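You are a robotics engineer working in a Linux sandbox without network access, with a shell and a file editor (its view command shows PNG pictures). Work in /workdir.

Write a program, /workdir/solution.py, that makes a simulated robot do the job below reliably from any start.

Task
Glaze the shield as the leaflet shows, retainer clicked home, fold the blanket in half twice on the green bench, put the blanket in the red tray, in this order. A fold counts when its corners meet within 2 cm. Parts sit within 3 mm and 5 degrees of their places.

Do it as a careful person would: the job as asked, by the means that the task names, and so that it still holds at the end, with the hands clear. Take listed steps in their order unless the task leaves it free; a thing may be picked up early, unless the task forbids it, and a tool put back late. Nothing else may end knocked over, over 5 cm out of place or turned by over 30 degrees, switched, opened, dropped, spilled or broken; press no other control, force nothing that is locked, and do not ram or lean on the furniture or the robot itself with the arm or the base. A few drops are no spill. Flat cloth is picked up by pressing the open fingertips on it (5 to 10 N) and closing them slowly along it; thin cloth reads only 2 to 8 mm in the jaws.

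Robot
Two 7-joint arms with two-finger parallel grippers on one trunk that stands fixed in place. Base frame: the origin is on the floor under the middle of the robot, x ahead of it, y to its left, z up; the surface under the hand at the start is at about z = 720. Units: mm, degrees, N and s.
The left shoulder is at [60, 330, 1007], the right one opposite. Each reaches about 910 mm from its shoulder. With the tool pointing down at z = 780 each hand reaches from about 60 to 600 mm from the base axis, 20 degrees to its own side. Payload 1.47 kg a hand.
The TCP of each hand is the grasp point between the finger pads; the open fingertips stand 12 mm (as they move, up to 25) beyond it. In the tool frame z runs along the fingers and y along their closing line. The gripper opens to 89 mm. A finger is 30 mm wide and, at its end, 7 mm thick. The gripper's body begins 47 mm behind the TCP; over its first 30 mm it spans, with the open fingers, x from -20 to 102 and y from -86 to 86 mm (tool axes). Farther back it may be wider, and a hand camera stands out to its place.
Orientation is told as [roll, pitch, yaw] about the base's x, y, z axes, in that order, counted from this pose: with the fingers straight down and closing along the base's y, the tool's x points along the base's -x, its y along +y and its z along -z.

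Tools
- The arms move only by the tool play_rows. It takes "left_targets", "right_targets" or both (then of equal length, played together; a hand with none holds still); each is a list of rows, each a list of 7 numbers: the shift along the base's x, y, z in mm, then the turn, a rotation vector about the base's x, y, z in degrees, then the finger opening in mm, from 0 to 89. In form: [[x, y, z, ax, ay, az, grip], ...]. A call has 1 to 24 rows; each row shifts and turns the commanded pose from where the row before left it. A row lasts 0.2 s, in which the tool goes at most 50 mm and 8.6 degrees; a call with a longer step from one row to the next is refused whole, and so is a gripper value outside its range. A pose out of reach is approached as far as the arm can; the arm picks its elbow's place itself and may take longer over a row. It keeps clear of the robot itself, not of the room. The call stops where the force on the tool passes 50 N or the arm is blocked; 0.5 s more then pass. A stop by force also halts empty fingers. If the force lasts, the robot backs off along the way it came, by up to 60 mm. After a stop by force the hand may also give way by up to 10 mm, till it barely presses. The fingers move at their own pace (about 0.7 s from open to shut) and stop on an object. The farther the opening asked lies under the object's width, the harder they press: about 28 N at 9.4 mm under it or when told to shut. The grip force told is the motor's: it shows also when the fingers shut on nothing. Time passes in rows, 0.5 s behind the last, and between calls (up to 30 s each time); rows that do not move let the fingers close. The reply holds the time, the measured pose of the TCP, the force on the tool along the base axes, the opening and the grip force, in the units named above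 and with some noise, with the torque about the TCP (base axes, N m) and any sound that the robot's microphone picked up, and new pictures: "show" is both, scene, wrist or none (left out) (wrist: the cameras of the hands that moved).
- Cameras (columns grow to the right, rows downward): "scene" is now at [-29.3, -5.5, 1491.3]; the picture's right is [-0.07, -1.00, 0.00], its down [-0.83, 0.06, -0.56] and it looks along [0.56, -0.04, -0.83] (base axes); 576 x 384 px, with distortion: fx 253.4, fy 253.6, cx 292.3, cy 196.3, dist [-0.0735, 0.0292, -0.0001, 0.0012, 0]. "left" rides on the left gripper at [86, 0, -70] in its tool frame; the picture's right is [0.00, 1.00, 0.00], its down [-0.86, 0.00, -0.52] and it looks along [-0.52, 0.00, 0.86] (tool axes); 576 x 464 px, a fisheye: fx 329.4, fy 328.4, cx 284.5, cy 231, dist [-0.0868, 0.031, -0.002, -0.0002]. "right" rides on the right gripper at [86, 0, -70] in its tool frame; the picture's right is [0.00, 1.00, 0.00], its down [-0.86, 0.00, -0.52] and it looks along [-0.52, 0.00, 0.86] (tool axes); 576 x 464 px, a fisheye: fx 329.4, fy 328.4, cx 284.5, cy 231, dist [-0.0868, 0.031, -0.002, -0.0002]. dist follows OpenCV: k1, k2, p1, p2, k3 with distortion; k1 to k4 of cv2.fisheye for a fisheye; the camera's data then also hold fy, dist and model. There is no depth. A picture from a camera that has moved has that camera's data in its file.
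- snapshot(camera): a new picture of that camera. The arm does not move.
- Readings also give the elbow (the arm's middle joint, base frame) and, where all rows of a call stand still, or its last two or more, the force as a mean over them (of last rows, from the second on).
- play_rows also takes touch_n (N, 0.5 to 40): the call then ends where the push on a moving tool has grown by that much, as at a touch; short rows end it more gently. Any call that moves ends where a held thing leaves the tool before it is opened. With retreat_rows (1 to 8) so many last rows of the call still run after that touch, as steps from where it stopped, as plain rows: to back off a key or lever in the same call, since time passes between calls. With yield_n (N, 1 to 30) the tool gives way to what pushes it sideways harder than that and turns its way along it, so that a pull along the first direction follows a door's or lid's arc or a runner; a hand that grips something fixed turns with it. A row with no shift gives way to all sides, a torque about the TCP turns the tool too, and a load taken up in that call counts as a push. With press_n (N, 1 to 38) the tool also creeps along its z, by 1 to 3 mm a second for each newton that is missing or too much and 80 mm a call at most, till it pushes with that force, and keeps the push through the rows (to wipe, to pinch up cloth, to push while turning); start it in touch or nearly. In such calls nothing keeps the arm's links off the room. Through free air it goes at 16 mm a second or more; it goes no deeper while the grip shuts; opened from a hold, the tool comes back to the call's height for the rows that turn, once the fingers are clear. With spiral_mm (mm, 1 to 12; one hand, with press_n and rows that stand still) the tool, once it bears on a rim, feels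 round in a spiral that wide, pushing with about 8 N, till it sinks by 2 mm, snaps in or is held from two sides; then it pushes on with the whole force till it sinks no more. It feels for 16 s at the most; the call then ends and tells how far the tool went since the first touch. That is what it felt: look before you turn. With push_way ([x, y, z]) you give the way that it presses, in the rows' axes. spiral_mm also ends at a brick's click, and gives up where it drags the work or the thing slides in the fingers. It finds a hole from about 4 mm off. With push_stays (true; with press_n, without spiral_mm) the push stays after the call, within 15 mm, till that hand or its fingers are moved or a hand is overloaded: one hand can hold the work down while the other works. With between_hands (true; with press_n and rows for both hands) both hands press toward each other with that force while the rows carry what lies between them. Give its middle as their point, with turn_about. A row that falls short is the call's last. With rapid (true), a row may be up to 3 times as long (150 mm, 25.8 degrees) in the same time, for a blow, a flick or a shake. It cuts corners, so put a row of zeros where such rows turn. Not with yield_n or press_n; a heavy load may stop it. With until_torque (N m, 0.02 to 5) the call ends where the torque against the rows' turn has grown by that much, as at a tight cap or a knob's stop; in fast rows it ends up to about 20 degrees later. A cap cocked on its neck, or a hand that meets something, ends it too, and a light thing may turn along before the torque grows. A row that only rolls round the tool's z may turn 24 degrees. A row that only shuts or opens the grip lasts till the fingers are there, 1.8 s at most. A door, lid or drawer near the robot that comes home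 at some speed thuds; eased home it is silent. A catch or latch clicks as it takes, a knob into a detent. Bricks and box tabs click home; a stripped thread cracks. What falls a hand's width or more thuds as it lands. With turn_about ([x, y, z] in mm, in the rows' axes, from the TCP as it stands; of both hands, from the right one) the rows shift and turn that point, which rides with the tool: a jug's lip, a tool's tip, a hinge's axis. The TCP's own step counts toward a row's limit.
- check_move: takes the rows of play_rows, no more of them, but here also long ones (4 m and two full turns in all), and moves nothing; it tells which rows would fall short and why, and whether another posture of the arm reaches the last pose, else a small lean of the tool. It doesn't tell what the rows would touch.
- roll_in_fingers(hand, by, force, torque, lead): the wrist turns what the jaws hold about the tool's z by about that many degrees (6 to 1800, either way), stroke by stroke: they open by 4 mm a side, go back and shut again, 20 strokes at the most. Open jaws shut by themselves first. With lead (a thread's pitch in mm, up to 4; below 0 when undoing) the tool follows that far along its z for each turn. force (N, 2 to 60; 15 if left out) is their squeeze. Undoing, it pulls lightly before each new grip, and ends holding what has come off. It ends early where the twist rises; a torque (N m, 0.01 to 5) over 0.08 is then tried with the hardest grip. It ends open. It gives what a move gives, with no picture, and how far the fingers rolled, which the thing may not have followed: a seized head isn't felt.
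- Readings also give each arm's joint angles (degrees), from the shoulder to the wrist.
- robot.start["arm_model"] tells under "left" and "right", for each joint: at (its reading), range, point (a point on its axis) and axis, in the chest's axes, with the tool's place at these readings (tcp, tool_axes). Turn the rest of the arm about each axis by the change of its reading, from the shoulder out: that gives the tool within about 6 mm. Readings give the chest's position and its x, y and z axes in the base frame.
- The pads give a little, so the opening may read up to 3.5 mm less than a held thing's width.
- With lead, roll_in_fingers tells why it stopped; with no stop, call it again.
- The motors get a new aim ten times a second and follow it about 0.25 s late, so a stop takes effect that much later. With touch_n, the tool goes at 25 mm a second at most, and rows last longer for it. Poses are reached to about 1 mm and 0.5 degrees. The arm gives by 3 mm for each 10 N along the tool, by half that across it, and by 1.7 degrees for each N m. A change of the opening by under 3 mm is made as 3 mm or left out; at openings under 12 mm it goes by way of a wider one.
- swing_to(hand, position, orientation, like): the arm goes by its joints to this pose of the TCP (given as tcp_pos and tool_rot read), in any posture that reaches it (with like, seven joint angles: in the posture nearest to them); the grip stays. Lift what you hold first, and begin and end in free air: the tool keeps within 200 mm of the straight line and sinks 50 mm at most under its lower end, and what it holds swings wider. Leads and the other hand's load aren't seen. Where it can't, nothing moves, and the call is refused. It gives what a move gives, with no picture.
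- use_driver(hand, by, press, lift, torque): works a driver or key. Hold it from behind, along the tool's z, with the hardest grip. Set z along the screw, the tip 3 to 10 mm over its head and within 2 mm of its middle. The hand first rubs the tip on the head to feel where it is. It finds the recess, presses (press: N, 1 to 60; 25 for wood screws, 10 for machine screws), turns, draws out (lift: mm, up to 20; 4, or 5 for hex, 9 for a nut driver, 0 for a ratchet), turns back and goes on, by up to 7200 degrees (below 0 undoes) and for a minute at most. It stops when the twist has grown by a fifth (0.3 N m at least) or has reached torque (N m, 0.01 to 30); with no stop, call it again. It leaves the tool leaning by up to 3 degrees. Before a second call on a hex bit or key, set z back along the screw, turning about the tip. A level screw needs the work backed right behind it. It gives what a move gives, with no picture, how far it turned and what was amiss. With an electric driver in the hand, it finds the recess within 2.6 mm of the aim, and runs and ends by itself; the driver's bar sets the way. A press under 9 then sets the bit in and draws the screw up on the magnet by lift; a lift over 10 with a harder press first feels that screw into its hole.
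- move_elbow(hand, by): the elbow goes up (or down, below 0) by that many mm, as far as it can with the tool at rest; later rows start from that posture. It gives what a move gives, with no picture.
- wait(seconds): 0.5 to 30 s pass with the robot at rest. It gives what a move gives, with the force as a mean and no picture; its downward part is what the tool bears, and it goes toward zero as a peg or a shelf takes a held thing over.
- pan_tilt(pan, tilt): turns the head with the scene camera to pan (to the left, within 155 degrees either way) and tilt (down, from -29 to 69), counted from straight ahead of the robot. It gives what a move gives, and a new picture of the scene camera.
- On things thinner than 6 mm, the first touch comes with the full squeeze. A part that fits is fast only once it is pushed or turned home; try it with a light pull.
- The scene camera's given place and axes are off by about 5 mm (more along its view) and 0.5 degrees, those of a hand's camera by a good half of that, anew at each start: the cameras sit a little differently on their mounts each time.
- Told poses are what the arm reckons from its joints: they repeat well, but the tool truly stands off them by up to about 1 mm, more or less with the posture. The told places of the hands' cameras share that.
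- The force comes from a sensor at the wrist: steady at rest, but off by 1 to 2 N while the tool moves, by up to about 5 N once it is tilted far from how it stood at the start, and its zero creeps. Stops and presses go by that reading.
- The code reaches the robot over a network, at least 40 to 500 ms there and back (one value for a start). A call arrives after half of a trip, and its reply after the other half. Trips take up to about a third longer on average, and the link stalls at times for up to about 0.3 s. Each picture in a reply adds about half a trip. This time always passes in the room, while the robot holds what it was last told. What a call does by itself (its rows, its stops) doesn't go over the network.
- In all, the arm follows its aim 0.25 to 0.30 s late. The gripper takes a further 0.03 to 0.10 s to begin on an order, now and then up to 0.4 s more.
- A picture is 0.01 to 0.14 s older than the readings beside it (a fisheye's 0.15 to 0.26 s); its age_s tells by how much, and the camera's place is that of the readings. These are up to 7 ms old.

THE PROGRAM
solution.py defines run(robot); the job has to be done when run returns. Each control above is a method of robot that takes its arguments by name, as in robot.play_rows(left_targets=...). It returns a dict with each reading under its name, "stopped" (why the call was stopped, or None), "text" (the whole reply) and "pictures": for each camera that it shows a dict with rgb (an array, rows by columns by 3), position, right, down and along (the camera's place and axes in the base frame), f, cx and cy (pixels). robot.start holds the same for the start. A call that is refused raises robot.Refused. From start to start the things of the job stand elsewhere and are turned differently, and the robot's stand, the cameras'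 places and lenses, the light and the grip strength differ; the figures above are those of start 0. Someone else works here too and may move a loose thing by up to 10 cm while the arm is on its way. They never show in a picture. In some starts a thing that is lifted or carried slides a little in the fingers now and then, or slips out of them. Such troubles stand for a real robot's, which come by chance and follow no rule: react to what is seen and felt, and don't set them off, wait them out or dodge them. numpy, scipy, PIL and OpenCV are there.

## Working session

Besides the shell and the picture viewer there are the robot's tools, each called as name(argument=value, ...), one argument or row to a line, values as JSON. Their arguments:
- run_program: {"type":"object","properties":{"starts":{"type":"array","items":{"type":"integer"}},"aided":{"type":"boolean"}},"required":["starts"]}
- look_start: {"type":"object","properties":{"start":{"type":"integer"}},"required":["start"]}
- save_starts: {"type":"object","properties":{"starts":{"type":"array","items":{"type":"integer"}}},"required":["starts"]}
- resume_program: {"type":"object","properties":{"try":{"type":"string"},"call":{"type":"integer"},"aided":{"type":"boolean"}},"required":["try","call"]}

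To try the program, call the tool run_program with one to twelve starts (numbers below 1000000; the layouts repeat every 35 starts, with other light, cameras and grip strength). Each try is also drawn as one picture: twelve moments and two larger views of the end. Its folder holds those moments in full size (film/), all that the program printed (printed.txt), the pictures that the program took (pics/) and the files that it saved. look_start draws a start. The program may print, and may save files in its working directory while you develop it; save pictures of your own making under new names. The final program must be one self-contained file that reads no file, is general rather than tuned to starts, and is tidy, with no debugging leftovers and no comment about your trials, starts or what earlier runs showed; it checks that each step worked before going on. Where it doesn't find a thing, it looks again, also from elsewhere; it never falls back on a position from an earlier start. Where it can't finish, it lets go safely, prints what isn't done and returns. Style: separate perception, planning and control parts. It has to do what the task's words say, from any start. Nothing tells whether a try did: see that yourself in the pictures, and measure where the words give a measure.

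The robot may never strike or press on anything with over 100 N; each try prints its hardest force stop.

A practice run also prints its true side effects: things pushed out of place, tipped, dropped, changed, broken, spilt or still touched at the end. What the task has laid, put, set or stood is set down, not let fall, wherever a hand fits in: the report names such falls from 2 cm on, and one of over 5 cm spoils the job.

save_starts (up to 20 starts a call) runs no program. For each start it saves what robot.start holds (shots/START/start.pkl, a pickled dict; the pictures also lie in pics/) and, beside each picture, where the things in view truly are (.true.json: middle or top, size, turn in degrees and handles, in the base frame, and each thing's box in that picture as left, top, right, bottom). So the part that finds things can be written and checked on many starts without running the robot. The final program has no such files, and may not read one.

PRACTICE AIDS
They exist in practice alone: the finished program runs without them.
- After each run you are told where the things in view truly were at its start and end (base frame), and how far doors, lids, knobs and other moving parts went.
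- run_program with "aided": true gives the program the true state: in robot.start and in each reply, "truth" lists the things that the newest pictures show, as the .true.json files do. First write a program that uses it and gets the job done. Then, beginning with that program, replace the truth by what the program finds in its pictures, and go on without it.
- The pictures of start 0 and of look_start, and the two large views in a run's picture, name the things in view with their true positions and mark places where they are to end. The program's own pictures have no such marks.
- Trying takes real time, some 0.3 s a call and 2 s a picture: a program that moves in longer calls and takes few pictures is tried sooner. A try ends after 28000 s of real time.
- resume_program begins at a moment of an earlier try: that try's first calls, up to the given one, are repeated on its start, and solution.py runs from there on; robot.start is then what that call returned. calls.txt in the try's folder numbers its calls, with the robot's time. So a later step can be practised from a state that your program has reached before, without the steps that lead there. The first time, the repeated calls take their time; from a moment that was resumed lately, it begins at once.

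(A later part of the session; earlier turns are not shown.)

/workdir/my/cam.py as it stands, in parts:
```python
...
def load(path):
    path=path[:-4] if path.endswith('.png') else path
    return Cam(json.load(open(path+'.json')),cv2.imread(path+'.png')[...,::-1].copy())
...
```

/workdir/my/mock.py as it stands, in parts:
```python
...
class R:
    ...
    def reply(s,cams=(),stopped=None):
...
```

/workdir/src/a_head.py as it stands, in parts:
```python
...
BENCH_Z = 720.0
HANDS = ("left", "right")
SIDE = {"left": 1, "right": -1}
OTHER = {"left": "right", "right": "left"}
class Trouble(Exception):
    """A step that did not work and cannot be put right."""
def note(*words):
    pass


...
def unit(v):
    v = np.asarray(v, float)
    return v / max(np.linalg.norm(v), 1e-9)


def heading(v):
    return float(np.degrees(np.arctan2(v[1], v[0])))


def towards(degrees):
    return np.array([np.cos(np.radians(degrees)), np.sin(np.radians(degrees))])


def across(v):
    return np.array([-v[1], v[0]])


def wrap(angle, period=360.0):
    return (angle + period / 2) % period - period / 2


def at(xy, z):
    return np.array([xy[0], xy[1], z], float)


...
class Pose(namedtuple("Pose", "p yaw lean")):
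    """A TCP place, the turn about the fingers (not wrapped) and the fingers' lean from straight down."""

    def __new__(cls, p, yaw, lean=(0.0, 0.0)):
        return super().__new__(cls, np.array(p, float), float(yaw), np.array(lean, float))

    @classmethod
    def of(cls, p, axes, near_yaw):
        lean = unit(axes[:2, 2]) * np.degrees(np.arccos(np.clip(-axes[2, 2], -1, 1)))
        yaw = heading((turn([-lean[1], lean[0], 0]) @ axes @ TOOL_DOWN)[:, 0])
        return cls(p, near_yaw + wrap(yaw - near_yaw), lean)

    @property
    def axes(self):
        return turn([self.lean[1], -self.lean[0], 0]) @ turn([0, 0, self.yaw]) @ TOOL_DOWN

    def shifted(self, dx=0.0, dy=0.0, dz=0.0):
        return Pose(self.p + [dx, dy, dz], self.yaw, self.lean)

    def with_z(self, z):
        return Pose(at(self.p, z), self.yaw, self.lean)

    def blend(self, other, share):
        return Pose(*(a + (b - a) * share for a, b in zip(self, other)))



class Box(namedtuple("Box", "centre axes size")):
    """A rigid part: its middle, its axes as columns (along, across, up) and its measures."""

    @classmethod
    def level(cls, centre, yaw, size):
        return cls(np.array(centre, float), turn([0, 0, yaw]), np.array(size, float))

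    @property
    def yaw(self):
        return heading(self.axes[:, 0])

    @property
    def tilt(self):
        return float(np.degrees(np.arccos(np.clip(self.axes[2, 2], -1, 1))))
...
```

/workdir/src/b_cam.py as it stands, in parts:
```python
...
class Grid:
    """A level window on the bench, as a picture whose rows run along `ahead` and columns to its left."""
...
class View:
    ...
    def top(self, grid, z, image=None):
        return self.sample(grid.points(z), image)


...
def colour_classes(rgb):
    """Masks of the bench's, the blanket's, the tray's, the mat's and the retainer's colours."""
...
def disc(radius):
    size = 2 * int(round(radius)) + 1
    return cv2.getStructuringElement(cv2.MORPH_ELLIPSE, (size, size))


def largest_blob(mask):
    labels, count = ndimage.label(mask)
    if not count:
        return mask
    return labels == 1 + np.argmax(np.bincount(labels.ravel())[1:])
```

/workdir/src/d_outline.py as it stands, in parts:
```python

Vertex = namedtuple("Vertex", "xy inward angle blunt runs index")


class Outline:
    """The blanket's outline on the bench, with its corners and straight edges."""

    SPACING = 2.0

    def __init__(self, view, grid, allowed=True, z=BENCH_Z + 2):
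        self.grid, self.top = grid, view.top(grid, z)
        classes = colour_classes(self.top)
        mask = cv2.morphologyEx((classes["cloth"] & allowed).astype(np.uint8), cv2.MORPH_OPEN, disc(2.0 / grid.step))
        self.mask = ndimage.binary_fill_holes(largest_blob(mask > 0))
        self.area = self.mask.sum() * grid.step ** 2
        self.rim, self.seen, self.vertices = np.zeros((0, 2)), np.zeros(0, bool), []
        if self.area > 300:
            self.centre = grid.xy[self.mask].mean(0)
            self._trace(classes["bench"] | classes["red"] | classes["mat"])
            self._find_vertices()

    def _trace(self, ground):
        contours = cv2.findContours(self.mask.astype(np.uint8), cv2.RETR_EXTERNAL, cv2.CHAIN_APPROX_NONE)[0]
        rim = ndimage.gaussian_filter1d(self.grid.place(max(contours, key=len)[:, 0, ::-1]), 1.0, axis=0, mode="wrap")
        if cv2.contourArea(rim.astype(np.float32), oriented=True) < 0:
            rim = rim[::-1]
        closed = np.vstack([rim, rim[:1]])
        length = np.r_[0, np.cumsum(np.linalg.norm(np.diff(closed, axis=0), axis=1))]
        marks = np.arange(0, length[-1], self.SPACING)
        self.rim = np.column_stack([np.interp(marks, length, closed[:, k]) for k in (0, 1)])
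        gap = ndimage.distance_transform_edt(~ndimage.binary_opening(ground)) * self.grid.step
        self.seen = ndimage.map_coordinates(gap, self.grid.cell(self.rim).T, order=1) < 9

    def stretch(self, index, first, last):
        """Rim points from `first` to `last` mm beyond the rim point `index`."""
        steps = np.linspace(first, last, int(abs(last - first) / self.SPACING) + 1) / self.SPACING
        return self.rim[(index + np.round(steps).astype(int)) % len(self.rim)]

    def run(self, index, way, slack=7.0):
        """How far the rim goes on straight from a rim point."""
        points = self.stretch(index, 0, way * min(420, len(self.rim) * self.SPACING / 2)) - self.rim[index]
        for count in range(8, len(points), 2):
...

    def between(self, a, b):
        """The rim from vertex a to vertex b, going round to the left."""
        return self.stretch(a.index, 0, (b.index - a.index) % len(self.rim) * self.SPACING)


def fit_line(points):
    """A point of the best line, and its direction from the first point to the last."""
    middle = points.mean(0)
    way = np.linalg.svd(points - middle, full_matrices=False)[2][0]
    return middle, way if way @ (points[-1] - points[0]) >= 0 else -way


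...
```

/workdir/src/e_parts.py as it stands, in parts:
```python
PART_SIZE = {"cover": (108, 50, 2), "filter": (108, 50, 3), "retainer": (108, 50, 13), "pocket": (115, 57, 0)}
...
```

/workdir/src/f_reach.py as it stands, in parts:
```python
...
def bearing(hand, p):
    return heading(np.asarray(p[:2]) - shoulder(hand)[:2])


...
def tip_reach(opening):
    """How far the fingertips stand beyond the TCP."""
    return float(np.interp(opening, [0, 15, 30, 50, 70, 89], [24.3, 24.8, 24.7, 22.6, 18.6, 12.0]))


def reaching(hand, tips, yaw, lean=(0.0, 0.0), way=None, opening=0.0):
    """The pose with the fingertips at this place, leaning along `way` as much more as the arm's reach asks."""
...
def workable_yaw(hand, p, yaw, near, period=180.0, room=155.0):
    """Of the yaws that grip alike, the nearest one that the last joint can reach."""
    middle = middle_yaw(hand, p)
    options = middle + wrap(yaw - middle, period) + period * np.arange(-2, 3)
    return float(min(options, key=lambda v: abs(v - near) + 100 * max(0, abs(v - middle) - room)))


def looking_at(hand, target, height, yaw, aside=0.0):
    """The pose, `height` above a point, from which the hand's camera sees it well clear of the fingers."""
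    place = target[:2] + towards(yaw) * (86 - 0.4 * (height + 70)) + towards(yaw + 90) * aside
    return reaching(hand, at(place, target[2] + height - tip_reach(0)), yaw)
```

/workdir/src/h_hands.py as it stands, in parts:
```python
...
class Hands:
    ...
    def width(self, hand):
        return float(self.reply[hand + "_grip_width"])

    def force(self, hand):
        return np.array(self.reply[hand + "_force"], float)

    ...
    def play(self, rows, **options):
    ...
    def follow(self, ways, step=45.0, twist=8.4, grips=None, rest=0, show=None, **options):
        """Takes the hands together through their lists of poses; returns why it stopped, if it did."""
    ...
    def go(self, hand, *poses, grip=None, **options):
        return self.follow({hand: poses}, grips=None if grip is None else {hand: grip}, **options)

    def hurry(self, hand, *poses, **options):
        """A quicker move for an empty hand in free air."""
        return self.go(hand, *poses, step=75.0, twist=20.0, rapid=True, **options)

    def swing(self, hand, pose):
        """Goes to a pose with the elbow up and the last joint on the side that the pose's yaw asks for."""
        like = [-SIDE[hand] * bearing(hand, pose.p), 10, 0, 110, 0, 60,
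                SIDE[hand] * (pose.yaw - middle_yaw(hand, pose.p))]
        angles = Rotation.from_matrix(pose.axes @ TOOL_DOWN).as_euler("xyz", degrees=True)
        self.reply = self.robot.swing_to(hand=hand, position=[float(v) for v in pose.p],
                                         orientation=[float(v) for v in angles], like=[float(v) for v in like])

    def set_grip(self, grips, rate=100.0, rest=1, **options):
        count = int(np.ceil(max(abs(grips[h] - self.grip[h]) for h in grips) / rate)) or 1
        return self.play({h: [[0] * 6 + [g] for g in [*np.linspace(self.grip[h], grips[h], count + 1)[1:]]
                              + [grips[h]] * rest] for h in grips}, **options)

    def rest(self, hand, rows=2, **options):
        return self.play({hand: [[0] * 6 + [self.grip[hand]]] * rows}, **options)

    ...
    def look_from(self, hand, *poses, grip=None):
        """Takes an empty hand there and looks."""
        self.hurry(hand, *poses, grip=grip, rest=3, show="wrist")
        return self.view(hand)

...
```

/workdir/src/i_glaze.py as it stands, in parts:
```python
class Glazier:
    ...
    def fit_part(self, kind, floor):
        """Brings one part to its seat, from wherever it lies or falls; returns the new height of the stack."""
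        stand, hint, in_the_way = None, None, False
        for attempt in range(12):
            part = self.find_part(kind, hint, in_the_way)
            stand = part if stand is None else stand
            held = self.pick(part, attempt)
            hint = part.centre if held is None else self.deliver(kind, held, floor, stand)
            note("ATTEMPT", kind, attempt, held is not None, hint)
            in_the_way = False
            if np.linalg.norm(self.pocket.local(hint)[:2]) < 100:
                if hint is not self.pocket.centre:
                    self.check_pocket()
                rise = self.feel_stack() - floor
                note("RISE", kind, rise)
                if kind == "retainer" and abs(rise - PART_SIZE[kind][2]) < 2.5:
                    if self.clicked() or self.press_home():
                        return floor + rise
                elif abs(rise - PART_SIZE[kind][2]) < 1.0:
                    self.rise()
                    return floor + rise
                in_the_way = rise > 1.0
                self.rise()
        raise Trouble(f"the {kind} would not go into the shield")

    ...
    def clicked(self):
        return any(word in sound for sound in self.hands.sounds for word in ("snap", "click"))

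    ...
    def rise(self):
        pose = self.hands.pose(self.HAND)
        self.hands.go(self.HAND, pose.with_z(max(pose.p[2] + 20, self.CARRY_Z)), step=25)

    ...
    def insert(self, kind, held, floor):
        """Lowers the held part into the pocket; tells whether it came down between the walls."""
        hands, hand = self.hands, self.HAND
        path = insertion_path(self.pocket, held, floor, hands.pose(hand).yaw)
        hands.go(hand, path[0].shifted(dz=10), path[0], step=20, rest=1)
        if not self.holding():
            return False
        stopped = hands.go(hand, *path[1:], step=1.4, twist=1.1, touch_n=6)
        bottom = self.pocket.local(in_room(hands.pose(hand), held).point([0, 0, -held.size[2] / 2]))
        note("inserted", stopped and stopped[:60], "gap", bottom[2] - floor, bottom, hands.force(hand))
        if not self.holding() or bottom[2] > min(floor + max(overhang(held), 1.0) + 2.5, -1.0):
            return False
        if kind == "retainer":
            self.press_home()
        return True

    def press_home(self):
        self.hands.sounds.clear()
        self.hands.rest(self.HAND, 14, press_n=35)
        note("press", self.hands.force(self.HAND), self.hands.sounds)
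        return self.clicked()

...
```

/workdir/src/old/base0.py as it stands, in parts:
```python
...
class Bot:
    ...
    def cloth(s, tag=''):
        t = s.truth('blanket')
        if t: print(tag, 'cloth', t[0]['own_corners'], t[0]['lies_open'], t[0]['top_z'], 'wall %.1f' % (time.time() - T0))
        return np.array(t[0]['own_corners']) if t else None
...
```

View /workdir/my/o.png

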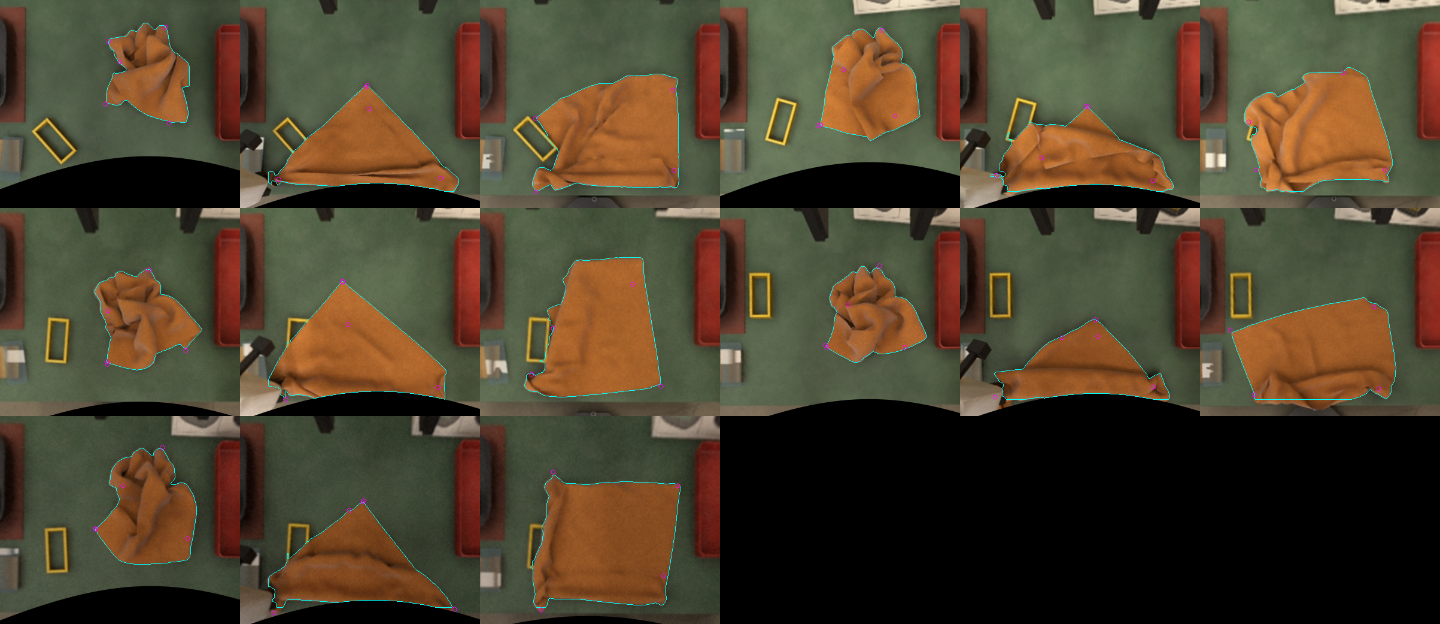

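View /workdir/runs/007_start1/film.png

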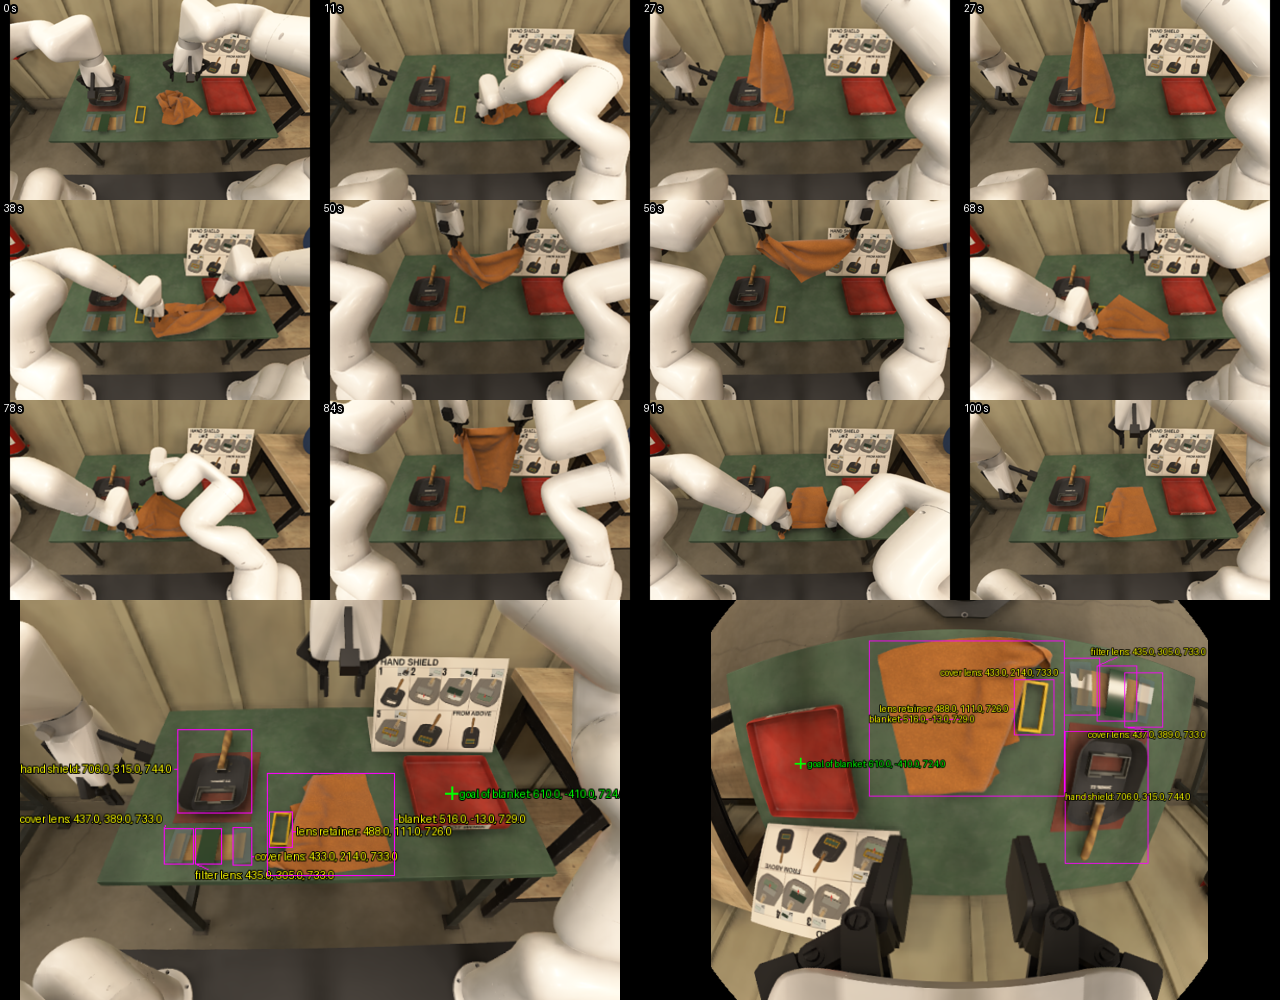

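```bash
cd /workdir && grep -c "left the tool" runs/00[5-7]*/calls.log | tr '\n' ' '; echo; grep -B3 "left the tool" runs/00[5-7]*/calls.log | grep -v "cloth\|^--" | cut -c1-200 | head -24; python3 - <<'E'
import json,glob,cv2,numpy as np
d=json.load(open('shots/0/pics/000_scene.true.json')) if glob.glob('shots/0/pics/000_scene.true.json') else None
print(json.dumps(d)[:2500])
E
ls runs/00[1-4]*/ | head -40; ls my
```

```text
runs/007_start0/calls.log:0 runs/007_start1/calls.log:0 runs/007_start10/calls.log:1 runs/007_start2/calls.log:0 runs/007_start3/calls.log:0 runs/007_start4/calls.log:0 runs/007_start5/calls.log:0 runs/007_start6/calls.log:0 runs/007_start8/calls.log:0 runs/007_start9/calls.log:0 
runs/007_start10/calls.log-    r n=6 p[400.4, -240.0, 1049.9] r[0.1, 0.0, -19.9] F[0.0, -0.4, 0.3] w44.8/0.1 q[  80  -42  -47  125  -29   87 -117]
runs/007_start10/calls.log-#28 play_rows {} t=76.0 w=399(+24)
runs/007_start10/calls.log-    l n=17 p[425.2, -69.5, 1289.7] r[5.6, 19.2, 148.7] F[-0.1, 0.2, -0.1] w0.0/1.4 q[27 11 26 56 -6 94 18]
runs/007_start10/calls.log:    STOP stopped in row 16 (left hand): the held thing left the tool; the commanded pose is now the measured one
{"time_s": 0.0, "things": [{"name": "cover lens", "centre": [377.0, 225.0, 733.0], "size": [108.0, 50.0, 2.0], "yaw": -5.0, "tilt": 0, "foot_top_z": [732.0, 734.0], "box": [207, 212, 228, 242]}, {"name": "cover lens", "centre": [385.0, 390.0, 733.0], "size": [108.0, 50.0, 2.0], "yaw": 0.0, "tilt": 0, "foot_top_z": [732.0, 734.0], "box": [159, 213, 180, 242]}, {"name": "filter lens", "centre": [394.0, 313.0, 733.0], "size": [108.0, 50.0, 3.0], "yaw": -3.0, "tilt": 0, "foot_top_z": [732.0, 735.0], "box": [182, 209, 203, 238]}, {"name": "lens retainer", "centre": [421.0, 121.0, 726.0], "size": [108.0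, 50.0, 13.0], "yaw": 42.0, "tilt": 0, "foot_top_z": [720.0, 733.0], "box": [234, 200, 265, 229]}, {"name": "blanket", "centre": [597.0, -117.0, 742.0], "corners": [[468.0, -202.0, 735.0], [708.0, -153.0, 722.0], [661.0, -23.0, 752.0], [516.0, -3.0, 721.0]], "top_z": 803.0, "own_corners": [[621.0, -40.0, 721.0], [708.0, -153.0, 722.0], [467.0, -163.0, 721.0], [516.0, -3.0, 721.0]], "lies_open": 0.23, "box": [284, 148, 339, 199]}, {"name": "green bench", "top": [645.0, -20.0, 720.0], "size": [1200.0, 700.0], "yaw": -90.0}, {"name": "blanket tray", "top": [560.0, -410.0, 724.0], "size": [264.0, 264.0], "yaw": -90.0}, {"name": "red tray", "centre": [560.0, -410.0, 737.0], "size": [270.0, 270.0, 35.0], "yaw": -90.0, "tilt": 0, "foot_top_z": [720.0, 755.0], "box": [347, 142, 436, 206]}, {"name": "hand shield", "centre": [656.0, 315.0, 744.0], "size": [205.0, 362.0, 42.0], "yaw": -90.0, "tilt": 0, "foot_top_z": [723.0, 765.0], "box": [168, 131, 226, 199]}]}
runs/003_start3/:
pics

runs/004_start0/:
calls.txt
film
film.png
pics
printed.txt
solution.py
a.png
b.png
cam.py
gv.py
kin.py
mock.py
o.png
s0.png
s1.png
s2.png
segtest.py
sheet.py
starts.txt
t1.py
t2.py
t2b.py
t3.py
t4.py
vt.py
```

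```bash
cd /workdir && cat my/kin.py; python3 - <<'E'
import pickle
st=pickle.load(open('shots/0/start.pkl','rb'))
for j in st['arm_model']['left']['joints'] if 'joints' in st['arm_model']['left'] else [st['arm_model']['left']]: print(j)
E
```

```text
import numpy as np, pickle
from scipy.spatial.transform import Rotation as Rot
R0 = np.diag([-1.0, 1.0, -1.0])
def rpy(r=0, p=0, y=0):
    return Rot.from_euler('xyz', [r, p, y], degrees=True).as_matrix() @ R0
class Kin:
    def __init__(s, m, chest=(0,0,1007)):
        s.at=np.array(m['at']); s.lim=np.array(m['range']); s.pt=np.array(m['point'])+chest; s.ax=np.array(m['axis']); s.ax/=np.linalg.norm(s.ax,axis=1)[:,None]
        s.tcp=np.array(m['tcp'])+chest; s.R=np.array(m['tool_axes']).T
    def fk(s,q):
        R=np.eye(3);t=np.zeros(3);P=[];A=[]
        Rs=Rot.from_rotvec(s.ax*np.radians(np.array(q)-s.at)[:,None]).as_matrix()
        for i in range(7):
            P.append(R@s.pt[i]+t);A.append(R@s.ax[i])
            t=t+R@(s.pt[i]-Rs[i]@s.pt[i]); R=R@Rs[i]
        return R@s.tcp+t,R@s.R,np.array(P),np.array(A)
    def ik(s,p,R,q0,it=150,pref=None):
        q=np.array(q0,float)
        for _ in range(it):
            x,Rq,P,A=s.fk(q)
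            e=np.r_[(p-x)/300,Rot.from_matrix(R@Rq.T).as_rotvec()]
            J=np.r_[np.cross(A,x-P).T/300,A.T]
            Ji=J.T@np.linalg.inv(J@J.T+1e-3*np.eye(6))
            dq=Ji@e
            if pref is not None and _<it-20: dq+=(np.eye(7)-Ji@J)@np.radians(pref-q)*0.1*np.array([0,0,1,0,0,0,0])[2]
            dq*=min(1,0.25/(np.abs(dq).max()+1e-9))
            q=np.clip(q+np.degrees(dq),s.lim[:,0]+2,s.lim[:,1]-2)
        return q,np.linalg.norm(e[:3])*300,np.degrees(np.linalg.norm(e[3:]))
S=pickle.load(open('/workdir/shots/0/start.pkl','rb'))
K={h:Kin(S['arm_model'][h]) for h in ('left','right')}
if __name__=='__main__':
    np.set_printoptions(precision=1,suppress=True,linewidth=200)
    for h in K:
        x,R,P,A=K[h].fk(np.zeros(7)); print(h,x,'\n',R,'\n',np.c_[P,A])
    print(K['left'].fk([-11.3, 20.9, -1.2, 115.5, 67.6, 84.0, 132.4])[0])
{'at': [36.05, -25.53, -15.89, 123.57, -6.87, 81.18, -157.22], 'range': [[-175.0, 175.0], [-116.0, 118.0], [-175.0, 175.0], [-3.0, 181.0], [-175.0, 175.0], [-95.0, 178.0], [-175.0, 175.0]], 'point': [[60.0, 330.0, 0.0], [60.0, 330.0, 0.0], [-42.1, 404.3, 264.4], [3.2, 389.1, 286.2], [329.9, 262.5, 309.6], [329.9, 262.5, 309.6], [400.0, 233.2, 212.5]], 'axis': [[0.0, 0.0, -1.0], [0.5885, 0.8085, 0.0], [0.3485, -0.2536, -0.9024], [0.3662, 0.923, -0.118], [-0.9116, 0.3813, 0.1536], [0.3859, 0.9225, 0.0001], [0.0003, -0.0003, 1.0]], 'slides': [False, False, False, False, False, False, False], 'tcp': [399.9, 233.2, 62.7], 'tool_axes': [[-1.0, -0.0014, 0.0003], [-0.0014, 1.0, 0.0003], [-0.0003, 0.0003, -1.0]]}
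```

```bash
cd /workdir && python3 - <<'E'
p='src/d_outline.py'; s=open(p).read()
s=s.replace('''Vertex = namedtuple("Vertex", "xy inward angle blunt runs index")
''','''
Vertex = namedtuple("Vertex", "xy inward angle blunt runs index")
Grip = namedtuple("Grip", "xy inward corner")
Patch = namedtuple("Patch", "centre axis size fill")


class Layout(namedtuple("Layout", "front left right tray")):
    """The bench's front edge, the bounds of the free strip of bench, and where the tray stands."""

    @property
    def middle(self):
        return (self.left + self.right) / 2

    def place(self, depth, aside=0.0):
        return np.array([self.front + depth, self.middle + aside])


def opened(mask, radius):
    return cv2.morphologyEx(mask.astype(np.uint8), cv2.MORPH_OPEN, disc(radius)) > 0


def enclose(grid, mask):
    """The smallest rectangle round a mask: its middle, its longer axis, its measures and how full it is."""
    centre, size, angle = cv2.minAreaRect(grid.xy[mask].astype(np.float32))
    size = np.array(size) + grid.step
    return Patch(np.array(centre), towards(angle + 90 * (size[1] > size[0])), np.sort(size)[::-1],
                 mask.sum() * grid.step ** 2 / size.prod())


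def find_tray(view, z):
    grid = Grid(view.origin[:2] + (150, 0), (400, 700), 3.0)
    red = largest_blob(opened(colour_classes(view.top(grid, z))["red"], 1))
    return grid, red if red.sum() * grid.step ** 2 > 9000 else None


def find_layout(view):
    grid, tray = find_tray(view, BENCH_Z)
    classes = colour_classes(view.top(grid, BENCH_Z))
    bench = opened(classes["bench"], 2)
    columns = np.flatnonzero(bench.sum(0) > 30)
    first = bench.argmax(0)[columns]
    shown = view.top(grid, BENCH_Z).max(-1)[np.maximum(first - 6, 0), columns] > 12
    if tray is None or shown.sum() < 40:
        return None
    front, right = np.percentile(grid.xy[first[shown], 0, 0], 30), np.percentile(grid.xy[tray][:, 1], 99.5)
    near = (grid.xy[..., 0] > front + 15) & (grid.xy[..., 0] < front + 420) & (grid.xy[..., 1] > right + 200)
    blanket = ndimage.binary_dilation(largest_blob(opened(classes["cloth"], 1)), disc(5))
    others = grid.xy[opened(classes["cloth"] | classes["mat"], 1) & near & ~blanket][:, 1]
    left = np.percentile(others, 1) if len(others) > 60 else right + 465
    return Layout(front, np.clip(left, right + 380, right + 520), right, enclose(grid, tray).centre)
''')
s=s.replace('''        mask = cv2.morphologyEx((classes["cloth"] & allowed).astype(np.uint8), cv2.MORPH_OPEN, disc(2.0 / grid.step))
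        self.mask = ndimage.binary_fill_holes(largest_blob(mask > 0))
''','''        x, y = np.moveaxis(grid.xy, -1, 0)
        lens_stand = (y > layout.left) & (x < layout.front + 150)
        self.mask = ndimage.binary_fill_holes(largest_blob(opened(classes["cloth"] & ~lens_stand, 2.0 / grid.step)))
''').replace("def __init__(self, view, grid, allowed=True, z=BENCH_Z + 2):","def __init__(self, view, grid, layout, z=BENCH_Z + 2):")
s=s.replace('''classes["bench"] | classes["red"] | classes["mat"])''','''classes["bench"] | classes["red"] | classes["mat"] | (x < layout.front))''')
s=s.replace('''    def between(self, a, b):''','''    @property
    def corners(self):
        return [v for v in self.vertices if 68 < v.angle < 112 and v.blunt < 9]

    @property
    def patch(self):
        return enclose(self.grid, self.mask)

    def edge_grip(self, index):
        middle, way = fit_line(self.stretch(index, -26, 26))
        return Grip(middle, across(way), False)

    def grip_near(self, grip, scope=50.0):
        """The same place on the rim as this outline shows it, or None."""
        if grip.corner:
            near = [v for v in self.vertices
                    if np.linalg.norm(v.xy - grip.xy) < scope and v.inward @ grip.inward > 0.6 and v.angle < 150]
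            if near:
                best = min(near, key=lambda v: np.linalg.norm(v.xy - grip.xy) + 0.5 * v.angle)
                return Grip(best.xy, best.inward, True)
        for index in np.argsort(np.linalg.norm(self.rim - grip.xy, axis=1)):
            if np.linalg.norm(self.rim[index] - grip.xy) > scope:
                break
            if self.seen[index] and self.edge_grip(index).inward @ grip.inward > 0.5:
                return self.edge_grip(index)
        return None

    def between(self, a, b):''')
open(p,'w').write(s)
p='src/f_reach.py'; s=open(p).read()
s=s.replace("def looking_at(hand, target, height, yaw, aside=0.0):","def looking_at(hand, target, height, yaw, aside=0.0, slant=0.4):").replace("86 - 0.4 * (height + 70)","86 - slant * (height + 70)")
open(p,'w').write(s)
p='src/h_hands.py'; s=open(p).read()
s=s.replace('''    def set_grip(''','''    def travel(self, hand, pose, grip=None):
        """A long move of an empty hand, which also brings an elbow that has wandered back up."""
        if abs(self.reply[hand + "_joint angles"][2]) > 35:
            try:
                self.swing(hand, pose)
            except self.robot.Refused:
                pass
        self.hurry(hand, pose, grip=grip)

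    def tips(self, hand):
        pose = self.pose(hand)
        return pose.p + tip_reach(self.width(hand)) * pose.axes[:, 2]

    def set_grip(''')
open(p,'w').write(s)
p='src/i_glaze.py'; s=open(p).read()
s=s.replace('''        self.hands.sounds.clear()
''','')
s=s.replace('''                if kind == "retainer" and abs(rise - PART_SIZE[kind][2]) < 2.5:
                    if self.clicked() or self.press_home():
                        return floor + rise
                elif abs(rise - PART_SIZE[kind][2]) < 1.0:
                    self.rise()
                    return floor + rise
                in_the_way = rise > 1.0
                self.rise()
''','''                if kind == "retainer":
                    seated = abs(rise - PART_SIZE[kind][2]) < 2.3 and (self.clicked() or self.press_home())
                else:
                    seated = abs(rise - PART_SIZE[kind][2]) < 1.0
                self.rise()
                if seated:
                    return floor + rise
                in_the_way = rise > 1.0
''')
open(p,'w').write(s)
E
cat > src/g_clplan.py <<'E'


BLANKET = 360.0
PINCH_DEPTH = 32.0
PINCH_OPENING = 45.0
HELD_INSIDE = 38.0
FREE_DEPTH = 430.0

Hold = namedtuple("Hold", "grips yaws hang_yaws whole_edge")


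def pinch_pose(hand, grip, yaw, depth=PINCH_DEPTH, opening=PINCH_OPENING):
    """The open fingertips on the cloth. Far out the tool leans, but only about its closing line."""
    place = grip.xy + depth * grip.inward
    way = across(grip.inward) * np.sign(across(grip.inward) @ towards(bearing(hand, place)))
    pose = reaching(hand, at(place, BENCH_Z), yaw, way=way, opening=opening)
    lean = np.linalg.norm(pose.lean)
    return pose.shifted(*(way * min(2 * lean, 10)), FINGER_HALF * np.sin(np.radians(lean)))


def grip_cost(hand, grip, layout):
    """How awkward this grip is for this hand."""
    pose = pinch_pose(hand, grip, heading(grip.inward) + 90)
    outer = grip.xy + (PINCH_DEPTH - 55) * grip.inward
    crowded = max(0, layout.right - outer[1]) * (outer[0] > layout.tray[0] - 160) + max(0, grip.xy[1] - layout.left)
    off_bench = max(0, layout.front + 2 - grip.xy[0]) + max(0, pose.p[0] + 70 - layout.front - FREE_DEPTH)
    lean = np.linalg.norm(pose.lean)
    return 4 * lean + 1000 * (lean > 30) + 6 * crowded + 10 * off_bench


def pinch_yaw(hand, grip, near):
    return workable_yaw(hand, grip.xy, heading(grip.inward) + 90, near, room=165)


def plan_hold(grips, whole_edge):
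    """The yaws for pinching and for hanging the cloth between the hands, and whether it lies beyond them."""
    line = unit(grips["left"].xy - grips["right"].xy)
    body = across(line) * np.sign(across(line) @ (grips["left"].inward + grips["right"].inward))
    turns = {hand: wrap(90 - heading(line)) + wrap(heading(body) - heading(grips[hand].inward)) for hand in HANDS}
    yaws = {hand: pinch_yaw(hand, grips[hand], 90 * SIDE[hand] - turns[hand]) for hand in HANDS}
    return Hold(grips, yaws, {hand: yaws[hand] + turns[hand] for hand in HANDS},
                whole_edge and body @ across(line) < 0)


def edge_pairs(outline):
    """Pairs of grips on one straight edge, with their worth: corner to corner, or from a corner far along it."""
    for a, b in itertools.permutations(outline.corners, 2):
        rim, length = outline.between(a, b) - a.xy, np.linalg.norm(b.xy - a.xy)
        if abs(length - BLANKET + 5) < 28 and np.abs(rim @ across(unit(b.xy - a.xy))).max() < 20:
            yield 320, (Grip(a.xy, a.inward, True), Grip(b.xy, b.inward, True)), True
    for corner, way in itertools.product(outline.corners, (-1, 1)):
        for length in np.arange(min(corner.runs[way > 0] - 22, BLANKET - 35), 195, -35):
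            other = outline.edge_grip(corner.index + way * int(length / outline.SPACING))
            worth = 0.6 * length - abs(corner.angle - 90) - 3 * corner.blunt + 0.1 * min(corner.runs[way < 0], 200)
            yield worth, (Grip(corner.xy, corner.inward, True), other), False


def choose_hold(outline, layout, dice):
    """The best two places on one edge, or None. Corners that trailed last lie nearest and are the truest."""
    best, most = None, 40.0
    for worth, pair, whole_edge in edge_pairs(outline):
        worth += dice() - 0.25 * (pair[0].xy[0] + pair[whole_edge].xy[0] - 2 * layout.front) / 2
        for grips in (dict(zip(HANDS, pair)), dict(zip(HANDS, pair[::-1]))):
            twist = abs(wrap(90 - heading(grips["left"].xy - grips["right"].xy)))
            hold = plan_hold(grips, whole_edge)
            merit = worth + 30 * hold.whole_edge - 0.1 * twist - sum(grip_cost(h, grips[h], layout) for h in HANDS)
            if twist < 112 and merit > most:
                best, most = hold, merit
    return best


def tip_grips(outline):
    """Places to take a heap by, with their worth: the sharper the better."""
    for vertex in outline.vertices:
        yield 150 - max(vertex.angle, 75) - 2 * min(vertex.blunt, 15), Grip(vertex.xy, vertex.inward, True)
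    for index in np.flatnonzero(outline.seen)[::15]:
        yield -70, outline.edge_grip(index)


def choose_tip(outline, layout, dice):
    options = [(worth + dice() - grip_cost(hand, grip, layout) + 0.05 * SIDE[hand] * (grip.xy - outline.centre)[1],
                hand, grip) for worth, grip in tip_grips(outline) for hand in HANDS]
    return max(options, key=lambda option: option[0])[1:] if options else None


def choose_far_tip(hand, outline, layout, other):
    options = [(0.3 * worth + np.linalg.norm(grip.xy - other[:2]) - grip_cost(hand, grip, layout), grip)
               for worth, grip in tip_grips(outline) if np.linalg.norm(grip.xy - other[:2]) > 200]
    return max(options, key=lambda option: option[0])[1] if options else None


def pair_poses(centre, height, span, yaws, inward=0.0, angle=90.0):
    """Both hands' poses with their fingertips `span` apart and leaning towards each other."""
    return {hand: reaching(hand, at(centre + SIDE[hand] * towards(angle) * span / 2, BENCH_Z + height), yaws[hand],
                           -SIDE[hand] * towards(angle) * inward) for hand in HANDS}


def is_folded(outline, length):
    """Whether the outline is that of the blanket folded to this length and half its width."""
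    if outline.area < 300:
        return False
    patch = outline.patch
    return np.abs(patch.size - (length, BLANKET / 2)).max() < 22 and patch.fill > 0.86
E
cat > src/j_fold.py <<'E'


class Folder:
    """Spreads the blanket, folds it twice and lays it in the tray."""

    def __init__(self, hands):
        self.hands, self.layout = hands, None
        self.random = np.random.default_rng(0)

    def holding(self, *hands):
        return all(0.7 < self.hands.width(hand) < 25 for hand in hands or HANDS)

    def overview(self, place):
        """A picture from high above the bench, by the right hand's camera."""
        self.hands.travel("right", Pose(at(np.add(place, (86, 0)), BENCH_Z + 480), -2), grip=PINCH_OPENING)
        self.hands.rest("right", show="wrist")
        return self.hands.view("right")

    def find_layout(self):
        for place in ((290, 0), (240, -200), (240, 150)):
            self.layout = find_layout(self.overview(place))
            if self.layout is not None:
                self.park("left")
                self.layout = find_layout(self.overview(self.layout.place(10))) or self.layout
                note("layout", self.layout)
                return
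        raise Trouble("the bench's edge and the tray were not found")

    def park(self, hand):
        self.hands.travel(hand, Pose(at(self.layout.place(110, 340 * SIDE[hand]), BENCH_Z + 230), 90 * SIDE[hand]),
                          grip=PINCH_OPENING)

    def survey(self):
        self.park("left")
        for aside in (0, -200, 200):
            view = self.overview(self.layout.place(10, aside))
            outline = Outline(view, Grid(self.layout.place(230, aside), (290, 380), 1.5), self.layout)
            if outline.area > 8000:
                return outline
        raise Trouble("the blanket was not found")

    def look_at(self, hand, place, yaw, height=150.0, half=110.0):
        view = self.hands.look_from(hand, looking_at(hand, at(place, BENCH_Z), height, yaw, slant=0.25),
                                    grip=PINCH_OPENING)
        return Outline(view, Grid(place, half, half / 110), self.layout)

    def together(self, *steps, **options):
        """Takes both hands through these pairs of poses; tells whether both still hold the blanket."""
        stopped = self.hands.follow({hand: [step[hand] for step in steps] for hand in HANDS}, **options)
        note("together", stopped and stopped[:70], [self.hands.width(h) for h in HANDS])
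        return self.holding()

    def pinch(self, hand, grip, yaw, tries=3):
        """Looks at a place on the rim and pinches it up; returns the grip as it was found, or None."""
        for attempt in range(tries):
            grip = self.look_at(hand, grip.xy + 8 * grip.inward, yaw).grip_near(grip)
            if grip is None:
                break
            yaw += wrap(heading(grip.inward) + 90 - yaw, 180)
            if self.close_on(hand, pinch_pose(hand, grip, yaw, PINCH_DEPTH + 4 * attempt)):
                return grip
        return None

    def close_on(self, hand, pose, opening=PINCH_OPENING, press=7):
        """Presses the open fingertips on the cloth and closes them slowly along it."""
        hands = self.hands
        hands.go(hand, pose.shifted(dz=70), pose.shifted(dz=16), grip=opening, step=35)
        if np.linalg.norm(hands.pose(hand).p - pose.shifted(dz=16).p) < 12:
            hands.go(hand, pose.shifted(dz=-6), step=5, touch_n=3)
            widths = [*np.linspace(opening, 0, 8)[1:], 0, 0]
            hands.play({hand: [[0, 0, 0.01, 0, 0, 0, width] for width in widths]}, press_n=press,
                       **({"push_way": [0, 0, -1]} if np.linalg.norm(pose.lean) > 5 else {}))
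            hands.go(hand, hands.pose(hand).shifted(dz=28), step=15)
        note("pinch", hand, pose.p, pose.lean, hands.width(hand))
        if not self.holding(hand):
            self.let_go(hand)
        return self.holding(hand)

    def let_go(self, *hands):
        self.hands.set_grip({hand: PINCH_OPENING for hand in hands}, rate=15)
        poses = {hand: self.hands.pose(hand) for hand in hands}
        self.hands.follow({hand: [reaching(hand, at(self.hands.tips(hand), max(pose.p[2] + 20, BENCH_Z + 130)), pose.yaw)]
                           for hand, pose in poses.items()})

    def set_down(self):
        """Lays whatever the hands hold on the bench and lets it go."""
        for hand in HANDS:
            if not self.holding(hand):
                self.let_go(hand)
                self.park(hand)
        held = [hand for hand in HANDS if self.holding(hand)]
        for hand in held:
            yaw, height = self.hands.pose(hand).yaw, self.hands.tips(hand)[2]
            aside = 120 * SIDE[hand]
            self.hands.go(hand, reaching(hand, at(self.layout.place(200, aside * (len(held) - 1)), height), yaw))
        if held:
            self.hands.follow({hand: [reaching(hand, at(self.layout.place(300, 120 * SIDE[hand]), BENCH_Z + 40),
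                                               self.hands.pose(hand).yaw)] for hand in held})
            self.let_go(*held)

    def take_edge(self, hold):
        """Pinches two places on one edge; returns the hands' yaws for hanging it, or None."""
        hands, yaws = self.hands, {}
        for hand in ("right", "left"):
            if self.pinch(hand, hold.grips[hand], hold.yaws[hand]) is None:
                return None
            yaws[hand] = hold.hang_yaws[hand]
            if hand == "right":
                way = unit(hold.grips["left"].xy - hold.grips["right"].xy)
                hands.go(hand, reaching(hand, hands.tips(hand) + at(12 * way, 5), hands.pose(hand).yaw, 15 * way))
        return yaws

    def take_ends(self, outline, dice):
        """Lifts a heap by one tip, draws it out and pinches the end that trails."""
        hands, choice = self.hands, choose_tip(outline, self.layout, dice)
        if choice is None:
            return None
        first, grip = choice
        second, side = OTHER[first], SIDE[first]
        self.park(second)
        if self.pinch(first, grip, pinch_yaw(first, grip, 90 * side)) is None:
            return None
        way = [(self.layout.place(200, -90 * side), 230), (self.layout.place(190, -140 * side), 420),
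               (self.layout.place(190, 190 * side), 140)]
        hands.go(first, *(reaching(first, at(place, BENCH_Z + height), 90 * side) for place, height in way))
        if not self.holding(first):
            return None
        outline = self.look_at(second, self.layout.place(190, -90 * side), -90 * side, 240, 200)
        grip = choose_far_tip(second, outline, self.layout, hands.tips(first))
        if grip is None or self.pinch(second, grip, pinch_yaw(second, grip, -90 * side)) is None:
            return None
        return {hand: 90 * SIDE[hand] for hand in HANDS}

    def hang(self, yaws, reach):
        """Lifts the blanket clear of the bench and draws it taut; returns the hands' distance, or None."""
        hands, goal = self.hands, self.layout.place(130)
        tips = {hand: hands.tips(hand) for hand in HANDS}
        line, centre = (tips["left"] - tips["right"])[:2], (tips["left"] + tips["right"])[:2] / 2
        span, start = max(np.linalg.norm(line) - 8, 170), {hand: hands.pose(hand).yaw for hand in HANDS}
        steps = [pair_poses(centre + share * (goal - centre), height, span,
                            {hand: start[hand] + share * (yaws[hand] - start[hand]) for hand in HANDS},
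                            15 + 15 * share, heading(line) + share * wrap(90 - heading(line)))
                 for share, height in ((0.15, 150), (0.55, 290), (1.0, 390))]
        if not (self.together(*steps) and self.together(pair_poses(goal, 390, min(span + reach, 440), yaws, 30),
                                                         step=5, touch_n=3)):
            return None
        span = np.linalg.norm(hands.tips("left") - hands.tips("right"))
        note("stretched", span, hands.force("left"), hands.force("right"))
        return span - 6

    def draw_over_edge(self, yaws, span):
        """Lets the blanket hang in front of the bench and draws it up over the edge, which smooths it."""
        way = ((-55, 390), (-55, 240), (60, 180), (300, 120))
        return self.together(*(pair_poses(self.layout.place(depth), height, span, yaws, 30) for depth, height in way))

    def lay_flat(self, yaws, span):
        if self.together(pair_poses(self.layout.place(300), 90, span, yaws, 20),
                         pair_poses(self.layout.place(348), 18, span, yaws, 10)):
            self.let_go(*HANDS)

    def fold_back(self, yaws, span):
        """Brings the held edge back over the trailing one and sets corner on corner."""
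        hands = self.hands
        turned = {hand: yaws[hand] - 45 * SIDE[hand] for hand in HANDS}
        if not self.together(pair_poses(self.layout.place(215), 115, span, yaws, 20),
                             pair_poses(self.layout.place(105), 65, span, turned), step=35, rest=3, show="wrist"):
            return False
        corners = {}
        for hand in HANDS:
            expected = self.layout.place(40, SIDE[hand] * BLANKET / 2)
            outline = Outline(hands.view(hand), Grid(expected, 100, 1.0), self.layout)
            near = [v.xy for v in outline.corners
                    if np.linalg.norm(v.xy - expected) < 50 and v.inward @ towards(-45 * SIDE[hand]) > 0.9]
            note("target", hand, expected, [(v.xy, round(v.angle), round(v.blunt)) for v in outline.vertices])
            if near:
                corners[hand] = near[0]
        if len(corners) < 2 or abs(np.linalg.norm(corners["left"] - corners["right"]) - BLANKET) > 22:
            return False
        line = corners["left"] - corners["right"]
        centre = (corners["left"] + corners["right"]) / 2 - HELD_INSIDE * across(unit(line))
        turned = {hand: turned[hand] + heading(line) - 90 for hand in HANDS}
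        span = min(span + 4, np.linalg.norm(line) - 2 * HELD_INSIDE)
        self.together(*(pair_poses(centre, height, span, turned, 0, heading(line)) for height in (35, 9)), step=15)
        self.let_go(*HANDS)
        return True

    def first_fold(self):
        """Spreads the blanket, a little more each time, till a whole edge can be folded over."""
        folded = False
        for turn in range(self.TURNS):
            outline = self.survey()
            self.spy("survey", outline)
            if folded and is_folded(outline, BLANKET):
                return outline

            def dice():
                return self.random.uniform(0, 12 * turn)

            hold, folded = choose_hold(outline, self.layout, dice), False
            self.spy("hold", outline, hold)
            yaws = self.take_ends(outline, dice) if hold is None else self.take_edge(hold)
            span = yaws and self.hang(yaws, 130 if hold is None else 60)
            if span and self.draw_over_edge(yaws, span):
                folded = hold is not None and hold.whole_edge and self.fold_back(yaws, span)
                if not folded and self.holding():
                    self.lay_flat(yaws, span)
            if min(self.hands.grip.values()) < PINCH_OPENING:
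                self.set_down()
        raise Trouble("the blanket could not be spread and folded")

    TURNS = 12

    def spy(self, *a):
        pass

    def second_fold(self, outline, along=70.0, depth=PINCH_DEPTH, opening=PINCH_OPENING, press=7, scoop=0.0):
        """Folds the strip's right end over onto its left end."""
        hands, patch = self.hands, outline.patch
        axis = patch.axis * np.sign(patch.axis[1])
        back = -across(axis)
        ends = {hand: Grip(patch.centre + SIDE[hand] * axis * patch.size[0] / 2 + back * (along - patch.size[1] / 2),
                           -SIDE[hand] * axis, False) for hand in HANDS}
        yaw = pinch_yaw("right", ends["right"], -180)
        grip = self.look_at("right", ends["right"].xy, yaw).grip_near(ends["right"], 25)
        if grip is None:
            return False
        grip = grip._replace(inward=axis)
        pose = pinch_pose("right", grip, yaw, depth, opening)
        pose = reaching("right", at(grip.xy + depth * axis, BENCH_Z), yaw, scoop * axis, opening=opening) if scoop else pose
        if not self.close_on("right", pose, opening, press):
            return False
        self.spy("pinched", outline)
        end = self.look_at("left", ends["left"].xy, 180).grip_near(ends["left"], 40) or ends["left"]
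        self.park("left")
        inside = depth + opening / 2 - 2
        goal, radius = end.xy - inside * axis, BLANKET / 2 - inside
        way = ((1.55, 0.55), (1.0, 0.85), (0.35, 0.55), (0.05, 0.3))
        hands.go("right", *(reaching("right", at(goal - axis * radius * back, BENCH_Z + radius * up), yaw)
                            for back, up in way), reaching("right", at(goal, BENCH_Z + 13), yaw), step=25)
        self.spy("over", outline)
        self.let_go("right")
        return True

    def stow(self, outline, depth=18.0, opening=60.0, press=7, scoop=0.0):
        """Takes the folded blanket by its spine and lays it in the tray."""
        hands, patch = self.hands, outline.patch
        grid, red = find_tray(hands.look_from("right", looking_at("right", at(self.layout.tray, BENCH_Z), 380, -90, slant=0.2)),
                              BENCH_Z + 35)
        tray = enclose(grid, red)
        note("tray", tray)
        axis = towards(90 + wrap(heading(patch.axis), 90))
        spine = Grip(patch.centre - axis * patch.size.mean() / 2, axis, False)
        yaw = pinch_yaw("right", spine, -180)
        grip = self.look_at("right", spine.xy, yaw).grip_near(spine, 30)
        if grip is None:
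            return False
        pose = reaching("right", at(grip.xy + depth * axis, BENCH_Z), yaw, scoop * axis, opening=opening)
        if not self.close_on("right", pose, opening, press):
            return False
        way = towards(90 + wrap(heading(tray.axis), 90))
        yaw += heading(way) - heading(axis)
        hands.go("right", reaching("right", at(grip.xy + 70 * axis, BENCH_Z + 150), yaw),
                 reaching("right", at(grip.xy + 70 * axis, BENCH_Z + 240), yaw), step=30)
        self.spy("lifted", outline)
        hands.go("right", *(reaching("right", at(tray.centre + way * aside, BENCH_Z + height), yaw, -lean * way)
                            for aside, height, lean in ((110, 240, 0), (95, 185, 0), (-60, 50, 15), (-75, 22, 20))), step=30)
        self.let_go("right")
        return True
E
```

```text
(no output)
```

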